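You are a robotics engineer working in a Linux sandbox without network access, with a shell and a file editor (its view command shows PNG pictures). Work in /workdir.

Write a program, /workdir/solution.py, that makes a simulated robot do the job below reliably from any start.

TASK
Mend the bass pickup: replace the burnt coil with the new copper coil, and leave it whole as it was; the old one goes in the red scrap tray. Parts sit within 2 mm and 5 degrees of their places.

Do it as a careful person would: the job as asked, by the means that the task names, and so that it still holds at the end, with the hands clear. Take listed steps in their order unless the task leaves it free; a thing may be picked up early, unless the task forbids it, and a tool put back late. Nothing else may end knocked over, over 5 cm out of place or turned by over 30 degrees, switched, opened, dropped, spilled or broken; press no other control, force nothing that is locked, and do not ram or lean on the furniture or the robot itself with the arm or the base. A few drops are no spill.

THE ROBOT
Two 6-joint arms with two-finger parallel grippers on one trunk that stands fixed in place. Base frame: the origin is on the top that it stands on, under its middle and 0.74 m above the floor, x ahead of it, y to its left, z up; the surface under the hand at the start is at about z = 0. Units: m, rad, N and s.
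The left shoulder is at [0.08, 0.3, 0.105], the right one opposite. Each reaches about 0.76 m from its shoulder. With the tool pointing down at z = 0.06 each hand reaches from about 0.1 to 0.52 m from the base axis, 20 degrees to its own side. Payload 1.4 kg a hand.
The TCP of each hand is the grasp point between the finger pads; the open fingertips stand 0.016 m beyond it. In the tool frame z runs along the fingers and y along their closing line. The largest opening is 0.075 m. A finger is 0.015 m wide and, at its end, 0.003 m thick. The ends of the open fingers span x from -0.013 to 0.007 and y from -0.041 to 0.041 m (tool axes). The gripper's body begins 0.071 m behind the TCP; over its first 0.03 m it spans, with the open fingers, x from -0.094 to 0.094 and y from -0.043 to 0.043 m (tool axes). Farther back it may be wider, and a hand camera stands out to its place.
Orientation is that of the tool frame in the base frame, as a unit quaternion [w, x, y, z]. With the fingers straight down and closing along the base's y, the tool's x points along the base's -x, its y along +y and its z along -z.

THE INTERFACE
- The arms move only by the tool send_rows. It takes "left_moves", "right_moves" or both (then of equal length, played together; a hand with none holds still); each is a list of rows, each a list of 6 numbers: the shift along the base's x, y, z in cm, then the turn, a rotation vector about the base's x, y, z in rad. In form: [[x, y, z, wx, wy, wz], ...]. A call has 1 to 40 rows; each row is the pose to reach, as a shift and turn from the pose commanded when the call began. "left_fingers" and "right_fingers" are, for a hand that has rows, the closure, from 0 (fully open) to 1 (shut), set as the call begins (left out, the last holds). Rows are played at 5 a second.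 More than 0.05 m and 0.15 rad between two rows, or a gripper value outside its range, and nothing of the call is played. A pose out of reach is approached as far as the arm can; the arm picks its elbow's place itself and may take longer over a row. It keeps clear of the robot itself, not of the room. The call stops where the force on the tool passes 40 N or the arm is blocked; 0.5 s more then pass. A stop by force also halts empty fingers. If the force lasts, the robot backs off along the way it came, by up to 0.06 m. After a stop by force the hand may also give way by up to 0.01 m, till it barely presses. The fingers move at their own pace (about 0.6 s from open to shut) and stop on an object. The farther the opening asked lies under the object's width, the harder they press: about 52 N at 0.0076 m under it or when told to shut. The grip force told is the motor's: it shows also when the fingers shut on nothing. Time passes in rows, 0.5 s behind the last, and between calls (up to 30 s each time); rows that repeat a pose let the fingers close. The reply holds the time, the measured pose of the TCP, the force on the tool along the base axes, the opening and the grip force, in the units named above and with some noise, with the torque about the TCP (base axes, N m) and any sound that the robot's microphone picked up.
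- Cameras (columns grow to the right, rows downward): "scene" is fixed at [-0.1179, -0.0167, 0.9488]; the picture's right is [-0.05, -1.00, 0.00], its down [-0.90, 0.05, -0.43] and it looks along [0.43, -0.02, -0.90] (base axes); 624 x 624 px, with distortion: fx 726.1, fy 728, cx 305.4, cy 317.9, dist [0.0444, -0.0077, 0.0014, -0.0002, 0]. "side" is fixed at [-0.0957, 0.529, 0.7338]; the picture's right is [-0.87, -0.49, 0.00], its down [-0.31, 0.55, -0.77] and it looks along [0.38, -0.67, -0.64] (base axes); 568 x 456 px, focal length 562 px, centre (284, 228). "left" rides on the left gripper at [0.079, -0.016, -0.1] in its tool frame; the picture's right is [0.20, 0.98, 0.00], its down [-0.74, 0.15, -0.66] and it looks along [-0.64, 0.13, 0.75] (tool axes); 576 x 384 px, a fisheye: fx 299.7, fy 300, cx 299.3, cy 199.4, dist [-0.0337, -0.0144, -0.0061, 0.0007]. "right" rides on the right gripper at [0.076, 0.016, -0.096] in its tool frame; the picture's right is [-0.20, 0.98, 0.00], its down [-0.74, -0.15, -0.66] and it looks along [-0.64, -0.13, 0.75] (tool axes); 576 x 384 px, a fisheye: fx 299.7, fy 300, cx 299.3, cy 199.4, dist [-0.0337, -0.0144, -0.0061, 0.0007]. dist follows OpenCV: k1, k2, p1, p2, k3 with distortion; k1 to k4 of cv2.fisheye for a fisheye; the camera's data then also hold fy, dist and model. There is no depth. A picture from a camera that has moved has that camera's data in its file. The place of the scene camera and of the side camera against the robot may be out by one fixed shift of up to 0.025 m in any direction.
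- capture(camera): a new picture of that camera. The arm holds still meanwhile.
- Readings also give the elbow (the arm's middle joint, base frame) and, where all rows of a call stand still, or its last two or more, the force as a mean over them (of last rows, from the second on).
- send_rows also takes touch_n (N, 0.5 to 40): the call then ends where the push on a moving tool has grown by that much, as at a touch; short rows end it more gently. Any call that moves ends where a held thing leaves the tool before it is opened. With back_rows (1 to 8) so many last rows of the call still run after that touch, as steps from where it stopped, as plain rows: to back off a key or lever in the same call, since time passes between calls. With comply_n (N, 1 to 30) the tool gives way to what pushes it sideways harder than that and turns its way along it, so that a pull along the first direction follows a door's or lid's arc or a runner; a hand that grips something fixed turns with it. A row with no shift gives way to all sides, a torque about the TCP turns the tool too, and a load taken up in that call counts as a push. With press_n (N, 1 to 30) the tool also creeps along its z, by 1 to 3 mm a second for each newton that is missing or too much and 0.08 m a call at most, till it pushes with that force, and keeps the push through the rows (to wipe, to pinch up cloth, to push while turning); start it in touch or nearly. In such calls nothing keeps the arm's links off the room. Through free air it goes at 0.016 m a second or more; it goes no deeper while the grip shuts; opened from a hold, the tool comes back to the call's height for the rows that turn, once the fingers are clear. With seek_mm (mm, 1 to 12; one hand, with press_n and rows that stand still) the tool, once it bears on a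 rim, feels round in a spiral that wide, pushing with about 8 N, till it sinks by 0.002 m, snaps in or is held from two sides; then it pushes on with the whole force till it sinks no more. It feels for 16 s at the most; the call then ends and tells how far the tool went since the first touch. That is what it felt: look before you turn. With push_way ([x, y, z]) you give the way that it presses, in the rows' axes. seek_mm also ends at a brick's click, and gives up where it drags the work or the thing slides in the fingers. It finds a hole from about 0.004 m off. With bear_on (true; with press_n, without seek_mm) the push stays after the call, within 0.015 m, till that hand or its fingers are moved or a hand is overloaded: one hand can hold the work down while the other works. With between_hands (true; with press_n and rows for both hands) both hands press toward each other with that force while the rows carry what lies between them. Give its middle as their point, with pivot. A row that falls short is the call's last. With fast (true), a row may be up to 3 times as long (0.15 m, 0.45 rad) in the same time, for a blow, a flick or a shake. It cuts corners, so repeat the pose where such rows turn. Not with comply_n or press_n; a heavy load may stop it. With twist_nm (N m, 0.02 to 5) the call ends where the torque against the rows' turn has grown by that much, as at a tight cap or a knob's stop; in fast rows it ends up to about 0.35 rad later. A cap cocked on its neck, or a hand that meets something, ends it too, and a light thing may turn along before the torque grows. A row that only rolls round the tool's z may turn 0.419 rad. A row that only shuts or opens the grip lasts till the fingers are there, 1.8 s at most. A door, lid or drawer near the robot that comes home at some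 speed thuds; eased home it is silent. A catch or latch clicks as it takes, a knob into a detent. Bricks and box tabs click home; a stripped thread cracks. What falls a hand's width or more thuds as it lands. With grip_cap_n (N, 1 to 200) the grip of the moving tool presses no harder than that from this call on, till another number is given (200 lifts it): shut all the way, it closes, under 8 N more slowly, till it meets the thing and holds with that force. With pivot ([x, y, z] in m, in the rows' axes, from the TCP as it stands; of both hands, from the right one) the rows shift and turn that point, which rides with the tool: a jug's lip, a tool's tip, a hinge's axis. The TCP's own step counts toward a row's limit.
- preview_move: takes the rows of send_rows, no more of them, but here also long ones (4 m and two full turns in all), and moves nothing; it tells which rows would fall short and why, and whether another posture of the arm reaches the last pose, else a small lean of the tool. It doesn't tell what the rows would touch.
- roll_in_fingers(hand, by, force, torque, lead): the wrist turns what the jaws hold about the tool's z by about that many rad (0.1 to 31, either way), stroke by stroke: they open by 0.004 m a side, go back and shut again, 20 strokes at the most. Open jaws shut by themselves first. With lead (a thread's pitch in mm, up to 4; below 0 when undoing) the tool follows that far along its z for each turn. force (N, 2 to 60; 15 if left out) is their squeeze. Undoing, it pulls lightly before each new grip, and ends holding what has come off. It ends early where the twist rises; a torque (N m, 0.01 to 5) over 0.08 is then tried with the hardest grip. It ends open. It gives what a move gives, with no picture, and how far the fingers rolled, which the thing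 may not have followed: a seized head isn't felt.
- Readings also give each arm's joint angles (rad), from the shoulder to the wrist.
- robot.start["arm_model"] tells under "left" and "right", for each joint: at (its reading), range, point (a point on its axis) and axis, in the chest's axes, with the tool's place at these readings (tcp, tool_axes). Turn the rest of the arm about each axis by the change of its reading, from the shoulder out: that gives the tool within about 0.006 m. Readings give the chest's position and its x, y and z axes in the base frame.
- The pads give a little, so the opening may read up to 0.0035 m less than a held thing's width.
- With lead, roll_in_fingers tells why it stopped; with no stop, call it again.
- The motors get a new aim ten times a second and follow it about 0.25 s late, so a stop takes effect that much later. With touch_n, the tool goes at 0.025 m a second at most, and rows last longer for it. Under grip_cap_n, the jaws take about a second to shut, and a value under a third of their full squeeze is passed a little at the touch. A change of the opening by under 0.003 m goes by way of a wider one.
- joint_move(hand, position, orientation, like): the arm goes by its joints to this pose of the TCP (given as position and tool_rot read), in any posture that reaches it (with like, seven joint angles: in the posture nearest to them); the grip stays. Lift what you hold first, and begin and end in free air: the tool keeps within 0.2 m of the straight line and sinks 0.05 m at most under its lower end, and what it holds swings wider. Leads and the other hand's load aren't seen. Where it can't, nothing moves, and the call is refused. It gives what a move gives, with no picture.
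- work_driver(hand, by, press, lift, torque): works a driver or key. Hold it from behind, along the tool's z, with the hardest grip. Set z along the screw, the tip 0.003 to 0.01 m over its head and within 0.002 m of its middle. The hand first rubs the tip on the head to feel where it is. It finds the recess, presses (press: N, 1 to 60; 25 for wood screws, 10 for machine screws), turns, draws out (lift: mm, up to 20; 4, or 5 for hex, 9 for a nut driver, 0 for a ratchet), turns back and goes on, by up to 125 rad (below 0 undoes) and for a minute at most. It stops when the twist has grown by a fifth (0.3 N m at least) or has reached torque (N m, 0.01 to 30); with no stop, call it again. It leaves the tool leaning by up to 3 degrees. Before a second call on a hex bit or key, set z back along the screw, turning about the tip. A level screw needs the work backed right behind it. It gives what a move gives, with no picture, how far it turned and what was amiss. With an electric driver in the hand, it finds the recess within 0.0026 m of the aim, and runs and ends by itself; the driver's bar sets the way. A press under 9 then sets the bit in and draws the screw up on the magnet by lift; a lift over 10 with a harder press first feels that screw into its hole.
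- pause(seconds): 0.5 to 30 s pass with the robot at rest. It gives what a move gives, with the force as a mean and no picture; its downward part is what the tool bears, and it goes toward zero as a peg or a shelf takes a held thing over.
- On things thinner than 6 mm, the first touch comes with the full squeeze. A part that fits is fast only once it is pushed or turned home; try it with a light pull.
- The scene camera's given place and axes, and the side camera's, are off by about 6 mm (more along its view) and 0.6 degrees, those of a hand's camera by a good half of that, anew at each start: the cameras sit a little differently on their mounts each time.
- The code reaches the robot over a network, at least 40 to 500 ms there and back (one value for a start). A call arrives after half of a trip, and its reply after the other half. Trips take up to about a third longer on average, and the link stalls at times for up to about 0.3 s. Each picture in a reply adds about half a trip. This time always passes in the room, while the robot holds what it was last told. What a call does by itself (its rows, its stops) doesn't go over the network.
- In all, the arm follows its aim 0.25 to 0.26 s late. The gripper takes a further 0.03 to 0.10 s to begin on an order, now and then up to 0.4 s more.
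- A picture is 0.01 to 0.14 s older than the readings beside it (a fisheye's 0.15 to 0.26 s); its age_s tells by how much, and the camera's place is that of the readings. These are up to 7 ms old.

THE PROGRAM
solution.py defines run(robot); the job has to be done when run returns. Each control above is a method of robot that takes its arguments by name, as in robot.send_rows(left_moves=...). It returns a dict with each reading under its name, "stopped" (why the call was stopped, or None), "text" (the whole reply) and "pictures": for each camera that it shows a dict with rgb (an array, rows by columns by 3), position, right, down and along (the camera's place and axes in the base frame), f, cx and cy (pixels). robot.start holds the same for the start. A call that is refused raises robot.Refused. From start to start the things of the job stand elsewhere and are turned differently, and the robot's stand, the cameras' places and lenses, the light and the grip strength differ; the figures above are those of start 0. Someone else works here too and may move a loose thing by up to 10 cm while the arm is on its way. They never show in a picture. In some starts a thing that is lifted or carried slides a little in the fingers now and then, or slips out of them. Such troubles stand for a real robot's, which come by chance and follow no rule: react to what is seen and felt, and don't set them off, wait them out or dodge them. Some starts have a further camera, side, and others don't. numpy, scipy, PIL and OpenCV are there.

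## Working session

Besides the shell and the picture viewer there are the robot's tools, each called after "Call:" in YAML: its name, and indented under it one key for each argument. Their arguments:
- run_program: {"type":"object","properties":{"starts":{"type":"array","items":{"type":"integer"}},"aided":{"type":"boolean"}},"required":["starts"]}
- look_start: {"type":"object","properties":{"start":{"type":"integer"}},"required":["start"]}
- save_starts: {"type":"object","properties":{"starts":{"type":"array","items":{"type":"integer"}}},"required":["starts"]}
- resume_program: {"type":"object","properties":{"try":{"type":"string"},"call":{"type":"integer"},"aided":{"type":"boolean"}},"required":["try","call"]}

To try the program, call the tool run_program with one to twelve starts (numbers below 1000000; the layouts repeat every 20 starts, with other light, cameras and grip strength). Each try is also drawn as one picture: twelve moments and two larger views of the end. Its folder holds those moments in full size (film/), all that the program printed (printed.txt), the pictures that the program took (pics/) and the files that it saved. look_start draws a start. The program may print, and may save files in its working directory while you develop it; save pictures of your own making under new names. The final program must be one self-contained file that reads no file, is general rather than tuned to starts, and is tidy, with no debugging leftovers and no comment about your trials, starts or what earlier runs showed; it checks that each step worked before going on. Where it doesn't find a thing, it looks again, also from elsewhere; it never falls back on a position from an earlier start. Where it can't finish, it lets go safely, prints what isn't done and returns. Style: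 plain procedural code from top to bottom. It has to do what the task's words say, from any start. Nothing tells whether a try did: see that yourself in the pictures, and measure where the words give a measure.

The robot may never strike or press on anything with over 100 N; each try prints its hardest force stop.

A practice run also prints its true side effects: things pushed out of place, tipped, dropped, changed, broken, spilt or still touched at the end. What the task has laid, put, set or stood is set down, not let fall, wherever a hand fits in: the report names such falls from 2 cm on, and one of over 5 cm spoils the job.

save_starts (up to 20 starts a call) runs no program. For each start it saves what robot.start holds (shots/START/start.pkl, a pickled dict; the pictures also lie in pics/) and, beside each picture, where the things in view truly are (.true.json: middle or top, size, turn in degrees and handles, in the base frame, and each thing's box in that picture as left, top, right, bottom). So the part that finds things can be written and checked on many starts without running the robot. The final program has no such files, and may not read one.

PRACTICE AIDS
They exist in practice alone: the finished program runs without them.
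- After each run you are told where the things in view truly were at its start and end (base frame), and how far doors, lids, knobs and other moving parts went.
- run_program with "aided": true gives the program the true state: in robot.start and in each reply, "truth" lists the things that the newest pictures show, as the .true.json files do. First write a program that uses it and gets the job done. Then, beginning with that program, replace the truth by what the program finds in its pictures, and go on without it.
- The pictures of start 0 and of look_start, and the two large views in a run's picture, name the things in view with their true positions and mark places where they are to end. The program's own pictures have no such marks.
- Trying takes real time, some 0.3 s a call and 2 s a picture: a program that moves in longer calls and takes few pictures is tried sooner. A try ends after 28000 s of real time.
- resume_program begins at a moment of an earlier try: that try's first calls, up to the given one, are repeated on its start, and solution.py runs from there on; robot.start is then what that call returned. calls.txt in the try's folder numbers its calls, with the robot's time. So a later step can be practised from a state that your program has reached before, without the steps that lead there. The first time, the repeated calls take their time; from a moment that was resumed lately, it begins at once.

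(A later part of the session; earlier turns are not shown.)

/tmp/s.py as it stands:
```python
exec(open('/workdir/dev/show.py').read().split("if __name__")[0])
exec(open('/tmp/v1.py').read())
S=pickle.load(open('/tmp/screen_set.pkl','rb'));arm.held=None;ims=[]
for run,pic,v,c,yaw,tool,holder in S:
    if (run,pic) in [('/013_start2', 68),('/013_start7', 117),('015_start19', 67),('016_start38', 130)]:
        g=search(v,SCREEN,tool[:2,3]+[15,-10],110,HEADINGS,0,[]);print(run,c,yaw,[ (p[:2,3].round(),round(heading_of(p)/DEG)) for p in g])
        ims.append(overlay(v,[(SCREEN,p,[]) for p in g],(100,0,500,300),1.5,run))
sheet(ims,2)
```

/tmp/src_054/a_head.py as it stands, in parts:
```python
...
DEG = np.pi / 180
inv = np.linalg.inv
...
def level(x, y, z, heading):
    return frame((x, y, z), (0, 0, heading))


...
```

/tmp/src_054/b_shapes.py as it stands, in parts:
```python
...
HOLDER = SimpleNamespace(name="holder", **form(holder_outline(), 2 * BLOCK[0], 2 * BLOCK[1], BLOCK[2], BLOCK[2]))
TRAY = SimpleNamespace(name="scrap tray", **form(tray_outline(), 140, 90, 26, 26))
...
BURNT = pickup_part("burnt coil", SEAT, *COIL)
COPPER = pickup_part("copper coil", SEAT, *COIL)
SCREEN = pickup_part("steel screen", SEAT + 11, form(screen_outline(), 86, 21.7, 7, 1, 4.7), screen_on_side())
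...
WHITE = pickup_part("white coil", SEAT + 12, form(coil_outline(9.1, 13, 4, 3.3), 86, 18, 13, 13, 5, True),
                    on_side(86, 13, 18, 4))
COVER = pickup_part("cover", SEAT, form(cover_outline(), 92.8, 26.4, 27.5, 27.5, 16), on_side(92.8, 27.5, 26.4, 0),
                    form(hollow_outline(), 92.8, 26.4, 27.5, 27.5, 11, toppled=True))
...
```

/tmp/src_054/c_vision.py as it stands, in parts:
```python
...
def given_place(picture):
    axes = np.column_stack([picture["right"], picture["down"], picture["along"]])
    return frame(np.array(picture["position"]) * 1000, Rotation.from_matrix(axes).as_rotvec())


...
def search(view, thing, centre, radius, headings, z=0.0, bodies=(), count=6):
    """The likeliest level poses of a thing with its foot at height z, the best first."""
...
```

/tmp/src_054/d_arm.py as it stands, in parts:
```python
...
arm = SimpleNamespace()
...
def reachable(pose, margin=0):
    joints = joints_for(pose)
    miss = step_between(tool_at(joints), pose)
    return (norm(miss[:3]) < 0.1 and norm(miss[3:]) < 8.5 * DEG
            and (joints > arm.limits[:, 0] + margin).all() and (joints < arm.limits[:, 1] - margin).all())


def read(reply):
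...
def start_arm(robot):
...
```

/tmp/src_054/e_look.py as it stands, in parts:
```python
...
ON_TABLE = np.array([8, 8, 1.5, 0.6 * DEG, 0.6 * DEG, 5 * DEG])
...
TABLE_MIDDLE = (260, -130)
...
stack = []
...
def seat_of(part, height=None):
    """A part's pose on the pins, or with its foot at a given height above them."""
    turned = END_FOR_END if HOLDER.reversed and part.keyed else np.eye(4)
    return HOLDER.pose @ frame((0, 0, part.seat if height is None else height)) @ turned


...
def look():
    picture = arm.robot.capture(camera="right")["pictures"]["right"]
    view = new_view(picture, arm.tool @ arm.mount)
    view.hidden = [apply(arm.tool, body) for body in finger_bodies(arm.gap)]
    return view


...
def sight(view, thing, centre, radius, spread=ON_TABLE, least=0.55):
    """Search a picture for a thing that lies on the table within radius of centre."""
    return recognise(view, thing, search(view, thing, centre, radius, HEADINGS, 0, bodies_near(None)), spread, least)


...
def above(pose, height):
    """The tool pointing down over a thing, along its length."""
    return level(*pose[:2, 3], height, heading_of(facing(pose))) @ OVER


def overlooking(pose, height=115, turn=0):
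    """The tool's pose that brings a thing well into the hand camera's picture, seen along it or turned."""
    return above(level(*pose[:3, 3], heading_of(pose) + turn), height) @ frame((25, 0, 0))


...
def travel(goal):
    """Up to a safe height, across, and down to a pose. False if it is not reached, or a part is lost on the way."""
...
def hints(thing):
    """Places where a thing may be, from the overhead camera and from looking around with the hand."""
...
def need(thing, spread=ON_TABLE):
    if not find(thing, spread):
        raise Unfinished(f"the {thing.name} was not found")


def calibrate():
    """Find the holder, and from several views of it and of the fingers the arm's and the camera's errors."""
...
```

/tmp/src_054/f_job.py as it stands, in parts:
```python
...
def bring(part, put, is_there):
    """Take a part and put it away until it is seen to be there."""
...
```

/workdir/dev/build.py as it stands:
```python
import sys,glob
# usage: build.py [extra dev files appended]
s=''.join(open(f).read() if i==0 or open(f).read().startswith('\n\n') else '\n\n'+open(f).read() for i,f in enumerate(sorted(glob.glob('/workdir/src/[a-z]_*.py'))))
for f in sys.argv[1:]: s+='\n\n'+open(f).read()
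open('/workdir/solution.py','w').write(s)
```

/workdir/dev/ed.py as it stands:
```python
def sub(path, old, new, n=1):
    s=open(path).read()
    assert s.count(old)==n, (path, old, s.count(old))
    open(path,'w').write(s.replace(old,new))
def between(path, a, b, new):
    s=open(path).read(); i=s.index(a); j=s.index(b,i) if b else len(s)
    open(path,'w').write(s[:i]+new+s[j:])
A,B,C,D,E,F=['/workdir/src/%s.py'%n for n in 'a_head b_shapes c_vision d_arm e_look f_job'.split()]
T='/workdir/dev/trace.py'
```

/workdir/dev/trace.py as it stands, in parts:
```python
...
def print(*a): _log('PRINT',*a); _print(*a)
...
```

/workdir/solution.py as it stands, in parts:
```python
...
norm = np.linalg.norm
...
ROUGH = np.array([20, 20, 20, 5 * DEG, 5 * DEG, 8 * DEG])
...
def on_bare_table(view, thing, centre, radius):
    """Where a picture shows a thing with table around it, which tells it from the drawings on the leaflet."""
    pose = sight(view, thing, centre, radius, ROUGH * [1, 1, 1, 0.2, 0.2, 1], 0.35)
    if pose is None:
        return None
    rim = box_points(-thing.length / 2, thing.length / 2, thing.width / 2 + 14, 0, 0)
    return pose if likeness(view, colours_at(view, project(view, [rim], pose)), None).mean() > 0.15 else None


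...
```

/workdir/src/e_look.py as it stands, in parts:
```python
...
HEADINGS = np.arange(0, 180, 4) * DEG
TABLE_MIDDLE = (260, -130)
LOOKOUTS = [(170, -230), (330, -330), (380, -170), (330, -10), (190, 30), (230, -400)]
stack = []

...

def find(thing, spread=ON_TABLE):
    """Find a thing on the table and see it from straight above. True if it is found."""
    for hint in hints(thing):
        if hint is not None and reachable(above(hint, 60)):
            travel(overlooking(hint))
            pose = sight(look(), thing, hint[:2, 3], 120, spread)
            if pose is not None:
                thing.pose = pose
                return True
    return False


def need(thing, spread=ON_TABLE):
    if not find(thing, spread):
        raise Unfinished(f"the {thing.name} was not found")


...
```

```bash
cd /workdir && python3 - <<'E'
exec(open('dev/ed.py').read())
between(E,'def find(thing, spread=ON_TABLE):','def need(thing','''def seen_from_aside(thing, hint, spread):
    """A hint near the back may lie on the leaflet that stands there, so the hand first looks at it from halfway."""
    x, y = hint[:2, 3]
    if x < TABLE_BACK:
        return hint
    travel(overlooking(level((x + TABLE_MIDDLE[0]) / 2, y, 0, 90 * DEG)))
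    return sight(look(), thing, (x, y), 60, spread, 0.5)


def find(thing, spread=ON_TABLE):
    """Find a thing on the table and see it from straight above. True if it is found."""
    for hint in hints(thing):
        hint = seen_from_aside(thing, hint, spread) if hint is not None and reachable(above(hint, 60)) else None
        if hint is not None:
            travel(overlooking(hint))
            pose = sight(look(), thing, hint[:2, 3], 120, spread)
            if pose is not None:
                thing.pose = pose
                return True
    return False


''')
sub(E,"TABLE_MIDDLE = (260, -130)\n","TABLE_MIDDLE = (260, -130)\nTABLE_BACK = 380\n")
E
cat > dev/exp_find.py <<'E'
# dev: look for parts that are not there (false hints), then for parts parked at the back
def _run(robot):
    start_arm(robot)
    arm.mount, arm.held = inv(arm.tool) @ given_place(robot.start["pictures"]["right"]), None
    HOLDER.pose = None
    HOLDER.reversed = HOLDER.known = False
    stack[:] = [BURNT, SCREEN, WHITE, COVER]
    calibrate()
    for part in stack: part.pose = seat_of(part)
    need(TRAY); need(COPPER)
    for p in (WHITE,SCREEN,BURNT):
        old=p.pose; print('absent',p.name,find(p)); p.pose=old
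    global free_spots
    fs=free_spots
    def back(view,near,heading):
        s=fs(view,near+[130,0],heading); return [a for a in s if a[0,3]>385]+fs(view,near,heading)
    free_spots=back
    for p in (COVER,WHITE,SCREEN):
        bring(p,park,is_parked); old=p.pose
        ok=find(p); print('parked',p.name,old[:2,3].round(),ok,p.pose[:2,3].round())
E
python3 dev/build.py dev/trace.py dev/exp_find.py
```

```text
(no output)
```

Call:
run_program:
  starts: [208,214,215,202,212,181]
  aided: true

```text
start 208: the program ran to its end; ended at 402 s after 211 calls; force stops 0; side effects: none; picture: runs/055_start208/film.png
truly, at the start (base frame, m): copper coil middle [0.411, -0.236, 0.006], turned 97.0 degrees; white taped coil middle [0.319, -0.215, 0.044], turned -90.0 degrees; blue pickup cover middle [0.319, -0.215, 0.039], turned -90.0 degrees; scrap top [0.334, -0.375, 0.004], turned 0.0 degrees; amplifier chassis middle [0.334, 0.4, 0.063], turned -90.0 degrees; red scrap tray middle [0.334, -0.375, 0.013], turned 0.0 degrees; valve shield middle [0.429, 0.175, 0.03], turned -90.0 degrees; green pilot jewel middle [0.369, 0.175, 0.009], turned -90.0 degrees; valve shield middle [0.489, 0.175, 0.03], turned -90.0 degrees; pointer knob middle [0.309, 0.175, 0.008], turned -100.0 degrees; valve shield middle [0.429, 0.119, 0.03], turned -90.0 degrees; pickup leaflet middle [0.597, -0.178, 0.133], turned -96.0 degrees; pointer knob middle [0.249, 0.175, 0.008], turned -70.0 degrees; pointer knob middle [0.309, 0.119, 0.008], turned -145.0 degrees; amplifier leaflet middle [0.633, 0.4, 0.133], turned -90.0 degrees; valve shield middle [0.429, 0.063, 0.03], turned -90.0 degrees
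truly, at the end (base frame, m): copper coil middle [0.411, -0.236, 0.006], turned 97.0 degrees; steel screen middle [0.172, -0.069, 0.004], turned -90.0 degrees; white taped coil middle [0.215, -0.178, 0.007], turned -89.0 degrees; blue pickup cover middle [0.463, -0.164, 0.014], turned -90.0 degrees; burnt coil middle [0.319, -0.215, 0.031], turned -90.0 degrees; scrap top [0.334, -0.375, 0.004], turned 0.0 degrees; amplifier chassis middle [0.334, 0.4, 0.063], turned -90.0 degrees; valve shield middle [0.429, 0.175, 0.03], turned -90.0 degrees; green pilot jewel middle [0.369, 0.175, 0.009], turned -90.0 degrees; valve shield middle [0.489, 0.175, 0.03], turned -90.0 degrees; pointer knob middle [0.309, 0.175, 0.008], turned -100.0 degrees; pointer knob middle [0.249, 0.063, 0.008], turned -40.0 degrees; valve shield middle [0.429, 0.119, 0.03], turned -90.0 degrees; pointer knob middle [0.309, 0.063, 0.008], turned -60.0 degrees; pointer knob middle [0.249, 0.175, 0.008], turned -70.0 degrees; pointer knob middle [0.309, 0.119, 0.008], turned -145.0 degrees
absent white coil False
absent steel screen False
absent burnt coil False
parked cover [ 455. -171.] True [ 455. -172.]
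parked white coil [ 205. -182.] True [ 206. -180.]
parked steel screen [162. -70.] True [163. -69.]

start 214: the program ran to its end; ended at 357 s after 164 calls; force stops 0; side effects: none; picture: runs/055_start214/film.png
truly, at the start (base frame, m): copper coil middle [0.217, 0.049, 0.006], turned -112.0 degrees; blue pickup cover middle [0.269, -0.115, 0.039], turned -90.0 degrees; scrap top [0.284, -0.275, 0.004], turned 0.0 degrees; valve shield middle [0.379, 0.275, 0.03], turned -90.0 degrees; valve shield middle [0.439, 0.275, 0.03], turned -90.0 degrees; valve shield middle [0.379, 0.219, 0.03], turned -90.0 degrees; green pilot jewel middle [0.319, 0.275, 0.009], turned -90.0 degrees; valve shield middle [0.379, 0.163, 0.03], turned -90.0 degrees; red scrap tray middle [0.284, -0.275, 0.013], turned 0.0 degrees; pointer knob middle [0.259, 0.275, 0.008], turned -100.0 degrees; red fuse cap middle [0.319, 0.163, 0.01], turned -90.0 degrees; pointer knob middle [0.259, 0.219, 0.008], turned -145.0 degrees; red patch plug middle [0.31, -0.422, 0.007], turned -90.0 degrees; pickup leaflet middle [0.508, -0.125, 0.133], turned -92.0 degrees; pointer knob middle [0.259, 0.163, 0.008], turned -60.0 degrees; pointer knob middle [0.199, 0.275, 0.008], turned -70.0 degrees
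truly, at the end (base frame, m): copper coil middle [0.217, 0.049, 0.006], turned -112.0 degrees; steel screen middle [0.154, -0.012, 0.004], turned -90.0 degrees; white taped coil middle [0.167, -0.115, 0.007], turned -90.0 degrees; blue pickup cover middle [0.388, -0.111, 0.014], turned -91.0 degrees; burnt coil middle [0.269, -0.115, 0.031], turned -90.0 degrees; scrap top [0.284, -0.275, 0.004], turned 0.0 degrees; valve shield middle [0.379, 0.275, 0.03], turned -90.0 degrees; valve shield middle [0.439, 0.275, 0.03], turned -90.0 degrees; valve shield middle [0.379, 0.219, 0.03], turned -90.0 degrees; green pilot jewel middle [0.319, 0.275, 0.009], turned -90.0 degrees; valve shield middle [0.379, 0.163, 0.03], turned -90.0 degrees; pointer knob middle [0.259, 0.275, 0.008], turned -100.0 degrees; red fuse cap middle [0.319, 0.163, 0.01], turned -90.0 degrees; pointer knob middle [0.259, 0.219, 0.008], turned -145.0 degrees; pointer knob middle [0.259, 0.163, 0.008], turned -60.0 degrees; pointer knob middle [0.199, 0.275, 0.008], turned -70.0 degrees
absent white coil False
absent steel screen False
absent burnt coil False
parked cover [ 391. -115.] True [ 393. -116.]
parked white coil [ 169. -116.] True [ 171. -115.]
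parked steel screen [157. -12.] True [157. -10.]

start 215: the program ran to its end; ended at 530 s after 203 calls; force stops 0; side effects: none; picture: runs/055_start215/film.png
truly, at the start (base frame, m): copper coil middle [0.394, -0.101, 0.006], turned -54.0 degrees; white taped coil middle [0.269, -0.115, 0.044], turned -90.0 degrees; blue pickup cover middle [0.269, -0.115, 0.039], turned -90.0 degrees; scrap top [0.284, -0.275, 0.004], turned 0.0 degrees; valve shield middle [0.379, 0.275, 0.03], turned -90.0 degrees; valve shield middle [0.439, 0.275, 0.03], turned -90.0 degrees; valve shield middle [0.379, 0.219, 0.03], turned -90.0 degrees; green pilot jewel middle [0.319, 0.275, 0.009], turned -90.0 degrees; valve shield middle [0.379, 0.163, 0.03], turned -90.0 degrees; red scrap tray middle [0.284, -0.275, 0.013], turned 0.0 degrees; pointer knob middle [0.259, 0.275, 0.008], turned -100.0 degrees; red fuse cap middle [0.319, 0.163, 0.01], turned -90.0 degrees; pointer knob middle [0.259, 0.219, 0.008], turned -145.0 degrees; red patch plug middle [0.31, -0.422, 0.007], turned -90.0 degrees; pointer knob middle [0.259, 0.163, 0.008], turned -60.0 degrees; pointer knob middle [0.199, 0.275, 0.008], turned -70.0 degrees
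truly, at the end (base frame, m): copper coil middle [0.394, -0.101, 0.006], turned -54.0 degrees; steel screen middle [0.379, -0.001, 0.004], turned -90.0 degrees; white taped coil middle [0.168, -0.002, 0.007], turned -90.0 degrees; blue pickup cover middle [0.173, -0.113, 0.014], turned -90.0 degrees; burnt coil middle [0.269, -0.115, 0.031], turned -90.0 degrees; scrap top [0.284, -0.275, 0.004], turned 0.0 degrees; valve shield middle [0.379, 0.275, 0.03], turned -90.0 degrees; valve shield middle [0.439, 0.275, 0.03], turned -90.0 degrees; valve shield middle [0.379, 0.219, 0.03], turned -90.0 degrees; green pilot jewel middle [0.319, 0.275, 0.009], turned -90.0 degrees; valve shield middle [0.379, 0.163, 0.03], turned -90.0 degrees; pointer knob middle [0.259, 0.275, 0.008], turned -100.0 degrees; red fuse cap middle [0.319, 0.163, 0.01], turned -90.0 degrees; pointer knob middle [0.259, 0.219, 0.008], turned -145.0 degrees; pickup leaflet middle [0.573, -0.124, 0.133], turned -93.0 degrees; pointer knob middle [0.259, 0.163, 0.008], turned -60.0 degrees
absent white coil False
absent steel screen False
absent burnt coil False
parked cover [ 166. -117.] True [ 167. -115.]
parked white coil [161.  -5.] True [162.  -4.]
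parked steel screen [373.  -3.] True [375.  -5.]

start 202: the program ran to its end; ended at 380 s after 166 calls; force stops 0; side effects: none; picture: runs/055_start202/film.png
truly, at the start (base frame, m): copper coil middle [0.188, -0.082, 0.006], turned 104.0 degrees; white taped coil middle [0.319, -0.215, 0.044], turned -90.0 degrees; blue pickup cover middle [0.319, -0.215, 0.039], turned -90.0 degrees; scrap top [0.334, -0.375, 0.004], turned 0.0 degrees; amplifier chassis middle [0.334, 0.4, 0.063], turned -90.0 degrees; red scrap tray middle [0.334, -0.375, 0.013], turned 0.0 degrees; pointer knob middle [0.309, 0.175, 0.008], turned -100.0 degrees; green pilot jewel middle [0.369, 0.175, 0.009], turned -90.0 degrees; pointer knob middle [0.249, 0.175, 0.008], turned -70.0 degrees; valve shield middle [0.429, 0.175, 0.03], turned -90.0 degrees; pointer knob middle [0.309, 0.119, 0.008], turned -145.0 degrees; pointer knob middle [0.249, 0.119, 0.008], turned -125.0 degrees; valve shield middle [0.429, 0.119, 0.03], turned -90.0 degrees; valve shield middle [0.489, 0.175, 0.03], turned -90.0 degrees; red patch plug middle [0.36, -0.522, 0.007], turned -90.0 degrees; pointer knob middle [0.309, 0.063, 0.008], turned -60.0 degrees
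truly, at the end (base frame, m): copper coil middle [0.188, -0.082, 0.006], turned 104.0 degrees; steel screen middle [0.239, -0.216, 0.004], turned -89.0 degrees; white taped coil middle [0.397, -0.211, 0.007], turned -90.0 degrees; blue pickup cover middle [0.453, -0.212, 0.014], turned -90.0 degrees; burnt coil middle [0.319, -0.215, 0.031], turned -90.0 degrees; scrap top [0.334, -0.375, 0.004], turned 0.0 degrees; amplifier chassis middle [0.334, 0.4, 0.063], turned -90.0 degrees; pointer knob middle [0.309, 0.175, 0.008], turned -100.0 degrees; green pilot jewel middle [0.369, 0.175, 0.009], turned -90.0 degrees; pointer knob middle [0.249, 0.175, 0.008], turned -70.0 degrees; red scrap tray middle [0.334, -0.375, 0.013], turned 0.0 degrees; valve shield middle [0.429, 0.175, 0.03], turned -90.0 degrees; pointer knob middle [0.309, 0.119, 0.008], turned -145.0 degrees; pointer knob middle [0.249, 0.119, 0.008], turned -125.0 degrees; valve shield middle [0.429, 0.119, 0.03], turned -90.0 degrees; valve shield middle [0.489, 0.175, 0.03], turned -90.0 degrees
absent white coil False
absent steel screen False
absent burnt coil False
parked cover [ 449. -220.] True [ 449. -221.]
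parked white coil [ 393. -217.] True [ 393. -219.]
parked steel screen [ 234. -221.] True [ 235. -221.]

start 212: the program ran to its end; ended at 468 s after 258 calls; force stops 0; side effects: none; picture: runs/055_start212/film.png
truly, at the start (base frame, m): copper coil middle [0.188, -0.081, 0.006], turned -163.0 degrees; white taped coil middle [0.319, -0.115, 0.044], turned -90.0 degrees; blue pickup cover middle [0.319, -0.115, 0.039], turned -90.0 degrees; scrap top [0.334, -0.275, 0.004], turned 0.0 degrees; valve shield middle [0.429, 0.219, 0.03], turned -90.0 degrees; valve shield middle [0.429, 0.163, 0.03], turned -90.0 degrees; valve shield middle [0.429, 0.275, 0.03], turned -90.0 degrees; red scrap tray middle [0.334, -0.275, 0.013], turned 0.0 degrees; red fuse cap middle [0.369, 0.163, 0.01], turned -90.0 degrees; green pilot jewel middle [0.369, 0.275, 0.009], turned -90.0 degrees; pointer knob middle [0.309, 0.219, 0.008], turned -145.0 degrees; valve shield middle [0.489, 0.275, 0.03], turned -90.0 degrees; pointer knob middle [0.309, 0.163, 0.008], turned -60.0 degrees; pointer knob middle [0.309, 0.275, 0.008], turned -100.0 degrees; red patch plug middle [0.36, -0.422, 0.007], turned -90.0 degrees; pointer knob middle [0.249, 0.219, 0.008], turned -125.0 degrees
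truly, at the end (base frame, m): copper coil middle [0.188, -0.081, 0.006], turned -163.0 degrees; steel screen middle [0.399, -0.017, 0.004], turned -90.0 degrees; white taped coil middle [0.185, 0.008, 0.007], turned -90.0 degrees; blue pickup cover middle [0.388, -0.126, 0.014], turned -87.0 degrees; burnt coil middle [0.319, -0.115, 0.031], turned -90.0 degrees; scrap top [0.334, -0.275, 0.004], turned 0.0 degrees; valve shield middle [0.429, 0.219, 0.03], turned -90.0 degrees; valve shield middle [0.429, 0.163, 0.03], turned -90.0 degrees; valve shield middle [0.429, 0.275, 0.03], turned -90.0 degrees; red fuse cap middle [0.369, 0.163, 0.01], turned -90.0 degrees; green pilot jewel middle [0.369, 0.275, 0.009], turned -90.0 degrees; pointer knob middle [0.309, 0.219, 0.008], turned -145.0 degrees; valve shield middle [0.489, 0.275, 0.03], turned -90.0 degrees; pointer knob middle [0.309, 0.163, 0.008], turned -60.0 degrees; pointer knob middle [0.309, 0.275, 0.008], turned -100.0 degrees; pointer knob middle [0.249, 0.219, 0.008], turned -125.0 degrees
absent white coil False
absent steel screen False
absent burnt coil False
parked cover [ 406. -126.] True [ 408. -128.]
parked white coil [174.   9.] True [172.  10.]
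parked steel screen [387. -15.] True [390. -17.]

start 181: the program ran to its end; ended at 439 s after 175 calls; force stops 0; side effects: none; picture: runs/055_start181/film.png
truly, at the start (base frame, m): copper coil middle [0.157, -0.118, 0.006], turned 14.0 degrees; white taped coil middle [0.269, -0.115, 0.044], turned -90.0 degrees; blue pickup cover middle [0.269, -0.115, 0.039], turned -90.0 degrees; scrap top [0.339, 0.042, 0.004], turned -1.0 degrees; valve shield middle [0.379, 0.275, 0.03], turned -90.0 degrees; valve shield middle [0.439, 0.275, 0.03], turned -90.0 degrees; valve shield middle [0.379, 0.219, 0.03], turned -90.0 degrees; green pilot jewel middle [0.319, 0.275, 0.009], turned -90.0 degrees; valve shield middle [0.379, 0.163, 0.03], turned -90.0 degrees; pointer knob middle [0.259, 0.275, 0.008], turned -100.0 degrees; red fuse cap middle [0.319, 0.163, 0.01], turned -90.0 degrees; pointer knob middle [0.259, 0.219, 0.008], turned -145.0 degrees; red patch plug middle [0.31, -0.422, 0.007], turned -90.0 degrees; pointer knob middle [0.259, 0.163, 0.008], turned -60.0 degrees; pointer knob middle [0.199, 0.275, 0.008], turned -70.0 degrees; red patch plug middle [0.31, -0.464, 0.007], turned -90.0 degrees
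truly, at the end (base frame, m): copper coil middle [0.157, -0.118, 0.006], turned 14.0 degrees; steel screen middle [0.217, 0.041, 0.004], turned -90.0 degrees; white taped coil middle [0.164, -0.04, 0.007], turned -90.0 degrees; blue pickup cover middle [0.402, -0.09, 0.014], turned -90.0 degrees; burnt coil middle [0.269, -0.115, 0.031], turned -90.0 degrees; scrap top [0.339, 0.042, 0.004], turned -1.0 degrees; valve shield middle [0.379, 0.275, 0.03], turned -90.0 degrees; valve shield middle [0.439, 0.275, 0.03], turned -90.0 degrees; valve shield middle [0.379, 0.219, 0.03], turned -90.0 degrees; green pilot jewel middle [0.319, 0.275, 0.009], turned -90.0 degrees; red scrap tray middle [0.339, 0.042, 0.013], turned -1.0 degrees; valve shield middle [0.379, 0.163, 0.03], turned -90.0 degrees; pointer knob middle [0.259, 0.275, 0.008], turned -100.0 degrees; red fuse cap middle [0.319, 0.163, 0.01], turned -90.0 degrees; pointer knob middle [0.259, 0.163, 0.008], turned -60.0 degrees; pointer knob middle [0.199, 0.163, 0.008], turned -40.0 degrees
absent white coil False
absent steel screen False
absent burnt coil False
parked cover [393. -97.] True [391. -97.]
parked white coil [155. -46.] True [155. -45.]
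parked steel screen [208.  35.] True [206.  36.]
```

```bash
cd /workdir; python3 dev/nudged.py 055; python3 - <<'E'
import glob,re
for f in sorted(glob.glob('/workdir/runs/055*/trace.txt')):
    L=open(f).read().split('\n');inside=None;print(f[14:-10])
    for i,l in enumerate(L):
        m=re.search(r'> find (.*)',l)
        if m: inside=m.group(1)
        if '< find' in l: inside=None
        m=re.search(r'move \((\S+) (\S+) 115.0 h(\S+)',l)
        if inside and m and float(m.group(1))>310:
            print('   ',inside[:6],m.groups(),'| hint',re.sub(r'.*pic \d+ ','',L[i-1])[:48] if 'see' in L[i-1] else '','->',re.sub(r'.*pic \d+ ','',L[i+1])[:46])
E
```

```text
055_start181 {} {'cover': 56}
055_start202 {} {'cover': 66}
055_start208 {} {'cover': 38}
055_start212 {} {'cover': 60}
055_start214 {} {'cover': 24}
055_start215 {} {}
055_start181
    scrap  ('329.0', '35.0', '178.9') | hint (354.0 34.5 -1.5 h-1.1 t0.2) 76/92 51/78 39/59   -> (331.3 39.8 -2.9 h-0.8 t0.5) 93/98 80/94 60/99
    white  ('395.6', '-310.0', '90.0') | hint (531.3 -335.0 -0.1 h-17.8 t0.0) 52/55/100 52/54/ -> (486.5 -352.7 -0.2 h-37.6 t0.0) 34/37/100 35/3
    white  ('375.9', '-297.3', '90.0') | hint (491.7 -322.3 -1.7 h161.8 t0.0) 56/56/100 55/50/ -> (483.0 -349.4 -0.4 h-36.9 t0.1) 37/38/100 37/3
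    white  ('348.8', '-244.4', '-90.0') | hint (437.5 -219.4 -8.1 h-95.6 t0.2) 41/41/100 41/40/ -> (433.5 -278.1 0.5 h84.4 t0.1) 35/32/100 20/21/
    white  ('396.1', '-309.5', '90.0') | hint (532.2 -334.5 5.9 h162.0 t0.2) 61/58/100 53/56/1 -> (486.6 -352.1 0.5 h-37.4 t0.1) 36/38/100 37/35
    white  ('376.0', '-297.4', '90.0') | hint (492.0 -322.4 -1.6 h-18.5 t0.0) 53/56/100 55/52/ -> (487.4 -353.3 -0.1 h-37.4 t0.0) 36/37/100 36/3
    white  ('342.6', '-302.5', '-90.0') | hint (425.1 -277.5 -6.8 h84.9 t0.4) 49/45/100 46/43/1 -> (432.2 -283.1 0.1 h84.2 t0.0) 38/33/100 29/33/
    steel  ('365.6', '-305.1', '-87.9') | hint (364.7 -280.2 -0.2 h92.1 t0.0) 61/100 55/99 51/9 -> None 26/100 25/100 24/99  
    steel  ('349.3', '-296.2', '-90.0') | hint (438.6 -271.2 -6.6 h19.2 t0.0) 55/100 54/94 50/1 -> (437.4 -281.4 0.3 h84.0 t0.1) 30/100 25/100 20
    steel  ('349.6', '-304.1', '-90.0') | hint (439.1 -279.1 -4.4 h84.4 t0.5) 49/100 32/100 29/ -> None 23/100 21/100 19/100  
    cover ('321.5', '-151.7', '-90.0') | hint (321.6 -126.7 29.0 h90.0 t0.8) 45/100 31/89 30/6 -> (391.4 -96.8 -0.8 h90.8 t0.2) 88/100 44/100 49
    white  ('397.0', '-310.6', '90.0') | hint (534.1 -335.6 2.4 h162.1 t0.2) 59/55/100 59/58/1 -> (487.4 -354.6 -0.1 h-38.3 t0.0) 34/37/100 35/3
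055_start202
    holder ('323.2', '-234.9', '-89.3') | hint (322.9 -209.9 -19.3 h90.7 t0.7) 84/100 42/100 31 -> (320.3 -207.8 1.7 h88.3 t2.3) 83/100 62/89 50/
    white  ('379.6', '-228.8', '-90.0') | hint (499.3 -203.8 8.6 h-90.4 t0.1) 55/55/100 55/55/1 -> (517.8 -175.9 0.3 h89.7 t0.1) 39/39/100 36/32/
    white  ('386.2', '-127.3', '-90.0') | hint (512.3 -102.3 -1.6 h88.4 t0.4) 46/45/92 42/44/94 -> (522.3 -84.9 -0.1 h89.0 t0.1) 38/35/100 23/19/
    white  ('392.9', '-272.5', '-90.0') | hint (525.9 -247.5 -11.8 h-89.0 t0.2) 50/52/100 45/52 -> (517.9 -266.9 -0.0 h89.7 t0.0) 42/40/100 26/28
    steel  ('391.5', '-155.7', '-90.0') | hint (523.0 -130.7 -2.0 h97.5 t0.2) 36/99 31/100 21/8 -> None 22/100 21/99 21/98  
    steel  ('354.9', '27.3', '-134.1') | hint (372.3 45.2 -1.6 h45.9 t0.1) 37/96 42/76 29/100  -> None 22/96 20/93 16/94  
    cover ('355.6', '-225.7', '-90.0') | hint (451.3 -200.7 -5.2 h90.9 t0.2) 94/100 56/92 40/7 -> (449.8 -221.5 -0.8 h89.7 t0.1) 90/100 42/97 39
    cover ('449.7', '-246.5', '-90.3') | hint (449.8 -221.5 -0.8 h89.7 t0.1) 90/100 42/97 39/1 -> (448.9 -220.8 -1.1 h89.8 t0.1) 89/100 38/89 30
    white  ('388.9', '-145.8', '-90.0') | hint (517.8 -120.8 1.9 h90.2 t0.1) 44/42/100 45/44/97 -> (519.1 -102.4 0.1 h89.4 t0.1) 42/41/100 41/41/
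    white  ('329.3', '-226.2', '-90.0') | hint (398.6 -201.2 -10.9 h-89.1 t0.1) 88/97/100 52/52 -> (393.5 -216.7 0.4 h-89.9 t0.2) 81/96/100 67/66
    white  ('393.5', '-241.7', '-89.9') | hint (393.5 -216.7 0.4 h-89.9 t0.2) 81/96/100 67/66/8 -> (393.3 -219.4 -0.5 h-90.2 t0.5) 78/95/100 57/6
055_start208
    holder ('325.1', '-243.4', '-90.8') | hint (325.4 -218.4 -0.8 h89.2 t2.1) 82/100 51/100 39/ -> (319.9 -212.2 12.2 h90.4 t3.4) 83/100 54/89 46
    copper ('338.6', '-261.8', '-90.0') | hint (417.1 -236.8 7.1 h96.2 t0.6) 98/88/100 47/46/57 -> (401.2 -240.7 -1.5 h96.6 t0.6) 96/78/100 66/65
    copper ('404.1', '-265.5', '-83.4') | hint (401.2 -240.7 -1.5 h96.6 t0.6) 96/78/100 66/65/8 -> (402.2 -243.7 -1.9 h96.3 t0.2) 95/81/100 68/69
    white  ('374.1', '-194.4', '-90.0') | hint (488.2 -169.4 3.3 h83.8 t0.1) 52/52/100 44/48/10 -> None 23/24/100 23/23/100 23/23/100  true [319,
    white  ('366.2', '-311.3', '90.0') | hint (472.4 -336.3 2.9 h-96.5 t0.1) 43/46/100 45/41/1 -> (484.6 -296.8 -0.1 h-96.3 t0.1) 35/38/100 37/3
    white  ('375.8', '-168.5', '-90.0') | hint (491.7 -143.5 0.6 h-96.9 t0.3) 47/47/100 47/47/1 -> None 22/22/100 21/22/100 22/21/100  true [319,
    white  ('390.1', '-365.6', '90.0') | hint (520.2 -390.6 6.9 h145.9 t0.1) 40/40/100 33/29/1 -> (506.2 -393.2 0.0 h149.9 t0.1) 39/35/100 37/35
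    white  ('390.7', '-367.7', '90.0') | hint (521.5 -392.7 3.1 h-34.3 t0.1) 39/39/100 41/37/8 -> (542.1 -413.1 0.1 h150.9 t0.1) 39/38/100 39/37
    steel  ('381.9', '-328.2', '90.0') | hint (503.8 -353.2 -18.5 h84.1 t0.5) 48/100 48/94 42/ -> None 27/100 25/96 24/100  
    steel  ('378.0', '-314.9', '-90.0') | hint (496.0 -289.9 -4.4 h84.1 t0.5) 37/100 34/99 17/1 -> (485.8 -343.5 -0.3 h88.1 t0.2) 34/99 23/100 18
    cover ('364.5', '-188.0', '-90.0') | hint (469.0 -163.0 15.4 h89.5 t0.5) 97/100 40/73 41/6 -> (454.9 -172.3 -0.2 h89.6 t0.4) 91/100 52/86 43
    cover ('454.7', '-197.3', '-90.4') | hint (454.9 -172.3 -0.2 h89.6 t0.4) 91/100 52/86 43/1 -> (455.2 -171.6 -0.2 h89.8 t0.1) 88/100 46/89 42
    white  ('390.0', '-365.0', '90.0') | hint (520.0 -390.0 8.3 h145.9 t0.2) 40/39/100 56/50/6 -> (536.9 -410.0 -0.3 h150.4 t0.0) 39/38/100 37/3
055_start212
    holder ('315.3', '-147.2', '-90.0') | hint (315.3 -122.2 -4.6 h90.0 t0.4) 84/100 46/100 47/ -> (323.1 -104.2 3.6 h92.2 t3.3) 99/100 57/84 50/
    white  ('378.8', '-321.9', '90.0') | hint (497.7 -346.9 6.3 h-26.4 t0.2) 45/46/100 44/42/1 -> (535.8 -369.1 0.1 h151.9 t0.1) 34/33/100 34/33
    white  ('378.8', '-322.1', '90.0') | hint (497.6 -347.1 5.4 h-26.4 t0.1) 44/46/100 42/41/1 -> (529.1 -365.8 -0.2 h151.5 t0.0) 36/36/100 32/3
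    white  ('364.3', '-155.0', '-90.0') | hint (468.6 -130.0 -6.4 h87.9 t0.1) 46/45/100 44/41/1 -> None 24/23/100 23/19/100 22/20/100  
    white  ('361.5', '-274.2', '90.0') | hint (463.0 -299.2 -3.9 h-92.6 t0.2) 44/45/100 43/38/ -> (492.9 -351.4 0.1 h-36.6 t0.0) 31/31/100 29/30
    white  ('378.9', '-322.0', '90.0') | hint (497.8 -347.0 6.0 h-26.4 t0.2) 42/45/100 43/43/1 -> (492.4 -346.3 -0.0 h151.7 t0.0) 35/31/100 34/3
    white  ('379.0', '-322.7', '90.0') | hint (498.1 -347.7 4.1 h-26.4 t0.1) 44/45/100 41/40/1 -> (518.5 -359.9 0.0 h152.2 t0.1) 35/34/100 33/34
    white  ('379.1', '-322.6', '90.0') | hint (498.3 -347.6 4.8 h-26.4 t0.1) 43/45/100 39/40/1 -> (536.5 -365.5 -0.1 h152.5 t0.1) 35/34/100 31/3
    cover ('337.8', '-158.4', '-90.0') | hint (415.5 -133.4 -6.7 h90.7 t0.1) 97/100 40/80 37/7 -> (406.3 -126.3 -0.7 h90.7 t0.3) 86/100 44/100 5
    cover ('406.6', '-151.3', '-89.3') | hint (406.3 -126.3 -0.7 h90.7 t0.3) 86/100 44/100 51/ -> (407.6 -127.6 -1.2 h90.5 t0.1) 87/100 36/89 34
    white  ('379.7', '-324.0', '90.0') | hint (499.4 -349.0 1.3 h153.7 t0.0) 46/44/100 43/43/1 -> (529.3 -365.8 -0.0 h151.6 t0.1) 34/34/100 33/3
    steel  ('328.3', '-50.0', '-90.0') | hint (396.6 -25.0 -8.1 h89.9 t0.2) 84/100 54/90 39/98 -> (386.3 -14.3 -0.9 h90.9 t0.1) 75/100 52/85 46/
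    steel  ('386.7', '-39.3', '-89.1') | hint (386.3 -14.3 -0.9 h90.9 t0.1) 75/100 52/85 46/93 -> (389.6 -17.0 -0.4 h89.7 t0.0) 85/100 51/88 26/
055_start214
    white  ('363.3', '-309.9', '90.0') | hint (466.6 -334.9 4.0 h151.4 t0.2) 42/40/100 37/35/1 -> (462.9 -361.8 0.1 h143.8 t0.1) 35/32/100 34/33
    white  ('349.7', '-307.5', '90.0') | hint (439.3 -332.5 2.0 h-7.6 t0.3) 35/38/100 35/34/10 -> (479.1 -367.9 -0.1 h145.9 t0.1) 34/32/100 33/3
    white  ('349.3', '-317.4', '90.0') | hint (438.5 -342.4 -3.3 h-32.6 t0.1) 33/35/99 34/33/1 -> (481.3 -368.4 -0.1 h148.2 t0.1) 38/35/100 35/3
    white  ('361.2', '-308.0', '90.0') | hint (462.5 -333.0 2.6 h151.1 t0.1) 43/40/94 38/37/10 -> (458.2 -356.7 -0.0 h-32.1 t0.0) 33/33/100 32/3
    white  ('363.1', '-309.4', '90.0') | hint (466.2 -334.4 4.9 h151.4 t0.2) 40/38/100 36/37/1 -> (471.4 -368.2 -0.2 h143.3 t0.0) 33/33/100 32/3
    white  ('363.1', '-309.5', '90.0') | hint (466.3 -334.5 4.7 h151.4 t0.2) 42/40/100 38/37/1 -> (463.2 -359.7 0.1 h144.0 t0.0) 35/35/100 34/32
    cover ('335.0', '-129.7', '-90.0') | hint (410.0 -104.7 10.6 h89.6 t0.3) 99/100 39/89 51/6 -> (390.6 -113.4 -1.0 h89.3 t0.3) 93/100 49/100 5
    cover ('390.3', '-138.4', '-90.7') | hint (390.6 -113.4 -1.0 h89.3 t0.3) 93/100 49/100 53/ -> (392.7 -115.9 -1.1 h88.8 t0.3) 92/100 39/89 40
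    white  ('363.0', '-309.3', '90.0') | hint (466.1 -334.3 5.2 h151.4 t0.2) 41/41/100 36/38/1 -> (469.8 -367.2 -0.4 h143.8 t0.1) 32/31/100 31/3
055_start215
    copper ('332.9', '-131.4', '-90.0') | hint (405.9 -106.4 -14.4 h-54.7 t0.1) 91/98/100 52/50 -> (386.3 -104.9 -1.4 h-54.5 t0.7) 86/98/100 70/6
    copper ('371.8', '-84.5', '125.5') | hint (386.3 -104.9 -1.4 h-54.5 t0.7) 86/98/100 70/65/ -> (388.1 -104.7 -1.4 h-55.0 t0.3) 84/97/100 69/6
    white  ('382.0', '-309.1', '90.0') | hint (504.1 -334.1 2.7 h151.7 t0.1) 50/49/100 44/44/1 -> (537.6 -365.7 -0.1 h149.9 t0.1) 43/42/100 39/4
    white  ('363.5', '-219.8', '-90.0') | hint (467.0 -194.8 -5.7 h87.6 t0.1) 51/50/100 49/47/1 -> (488.6 -211.8 0.2 h87.3 t0.1) 30/29/100 29/28/
    white  ('359.2', '-307.7', '-90.0') | hint (458.5 -282.7 6.4 h-92.8 t0.1) 44/49/100 46/43/1 -> (465.2 -294.2 -0.0 h87.1 t0.1) 43/42/100 41/35
    white  ('382.1', '-309.1', '90.0') | hint (504.1 -334.1 2.6 h151.7 t0.1) 50/49/100 45/46/1 -> (526.5 -359.1 0.2 h149.8 t0.1) 49/46/100 45/43
    white  ('382.4', '-310.0', '90.0') | hint (504.8 -335.0 1.0 h151.7 t0.1) 49/49/100 42/42/1 -> (515.2 -354.1 0.1 h152.3 t0.1) 45/44/100 40/43
    white  ('382.3', '-309.8', '90.0') | hint (504.7 -334.8 1.4 h151.7 t0.1) 48/48/100 44/45/1 -> (510.0 -345.2 0.3 h-29.1 t0.1) 38/43/100 42/41
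    steel  ('369.0', '-214.8', '-90.0') | hint (478.1 -189.8 -3.0 h87.3 t0.7) 53/95 58/86 54/92 -> (494.0 -207.6 0.1 h87.4 t0.1) 37/95 35/97 35/9
    steel  ('374.0', '-79.7', '-90.0') | hint (488.0 -54.7 0.6 h86.9 t0.5) 49/100 49/100 50/96 -> (485.7 -55.6 -0.0 h89.5 t0.0) 34/100 32/93 31/
    steel  ('349.4', '-586.2', '90.0') | hint (438.9 -611.2 -12.2 h92.9 t0.2) 47/89 40/86 38/6 -> (394.7 -571.5 0.2 h89.4 t0.0) 56/90 53/92 55/8
    steel  ('395.0', '-546.5', '89.4') | hint (394.7 -571.5 0.2 h89.4 t0.0) 56/90 53/92 55/87  -> (391.4 -667.6 -0.1 h89.6 t0.1) 47/92 47/91 47/
    burnt  ('372.2', '-343.3', '90.0') | hint (484.4 -368.3 -3.7 h179.6 t0.1) 42/37/97 22/20/9 -> (456.3 -372.7 0.2 h-0.3 t0.0) 35/33/100 33/32/
    burnt  ('354.0', '-345.8', '90.0') | hint (448.0 -370.8 -1.8 h-0.0 t0.1) 35/32/100 36/39/8 -> (454.8 -374.2 0.0 h-0.3 t0.0) 35/32/100 33/30/
    white  ('382.2', '-309.1', '90.0') | hint (504.4 -334.1 3.3 h-28.5 t0.1) 49/49/100 44/44/1 -> (532.9 -362.9 -0.1 h-30.3 t0.0) 41/41/100 36/4
    steel  ('325.1', '-29.1', '-90.0') | hint (390.2 -4.1 -7.5 h89.3 t0.2) 78/99 55/79 36/92   -> (372.3 -2.9 -0.5 h89.8 t0.1) 79/99 56/92 51/96
    steel  ('372.2', '-27.9', '-90.2') | hint (372.3 -2.9 -0.5 h89.8 t0.1) 79/99 56/92 51/96   -> (375.2 -4.8 -0.6 h89.0 t0.1) 85/78 57/73 41/10
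```

```bash
cd /workdir && python3 - <<'E'
exec(open('dev/ed.py').read())
sub(E,"    return sight(look(), thing, (x, y), 60, spread, 0.5)","    return sight(look(), thing, (x, y), 60, spread, 0.6)")
sub(E,'''    """Where a picture shows a thing with table around it, which tells it from the drawings on the leaflet."""
    pose = sight(view, thing, centre, radius, ROUGH * [1, 1, 1, 0.2, 0.2, 1], 0.35)
    if pose is None:
''','''    """Where a picture seems to show a thing in the work area with table around it."""
    pose = sight(view, thing, centre, radius, ROUGH * [1, 1, 1, 0.2, 0.2, 1], 0.35)
    if pose is None or norm(pose[:2, 3] - TABLE_MIDDLE) > 400:
''')
E
python3 dev/build.py && python3 -m pyflakes solution.py 2>/dev/null; python3 -c "import ast;ast.parse(open('solution.py').read())" && wc -l solution.py && grep -n -i "trial\|start [0-9]\|debug\|open(\|pickle\|truth" solution.py; awk 'length>125' solution.py | wc -l; rm -rf /tmp/src_056; cp -r src /tmp/src_056; cp solution.py /tmp/solution_056.py; md5sum solution.py
```

```text
1537 solution.py
7
30990ee0d458b50ee63aa4e2e6c15f8c  solution.py
```

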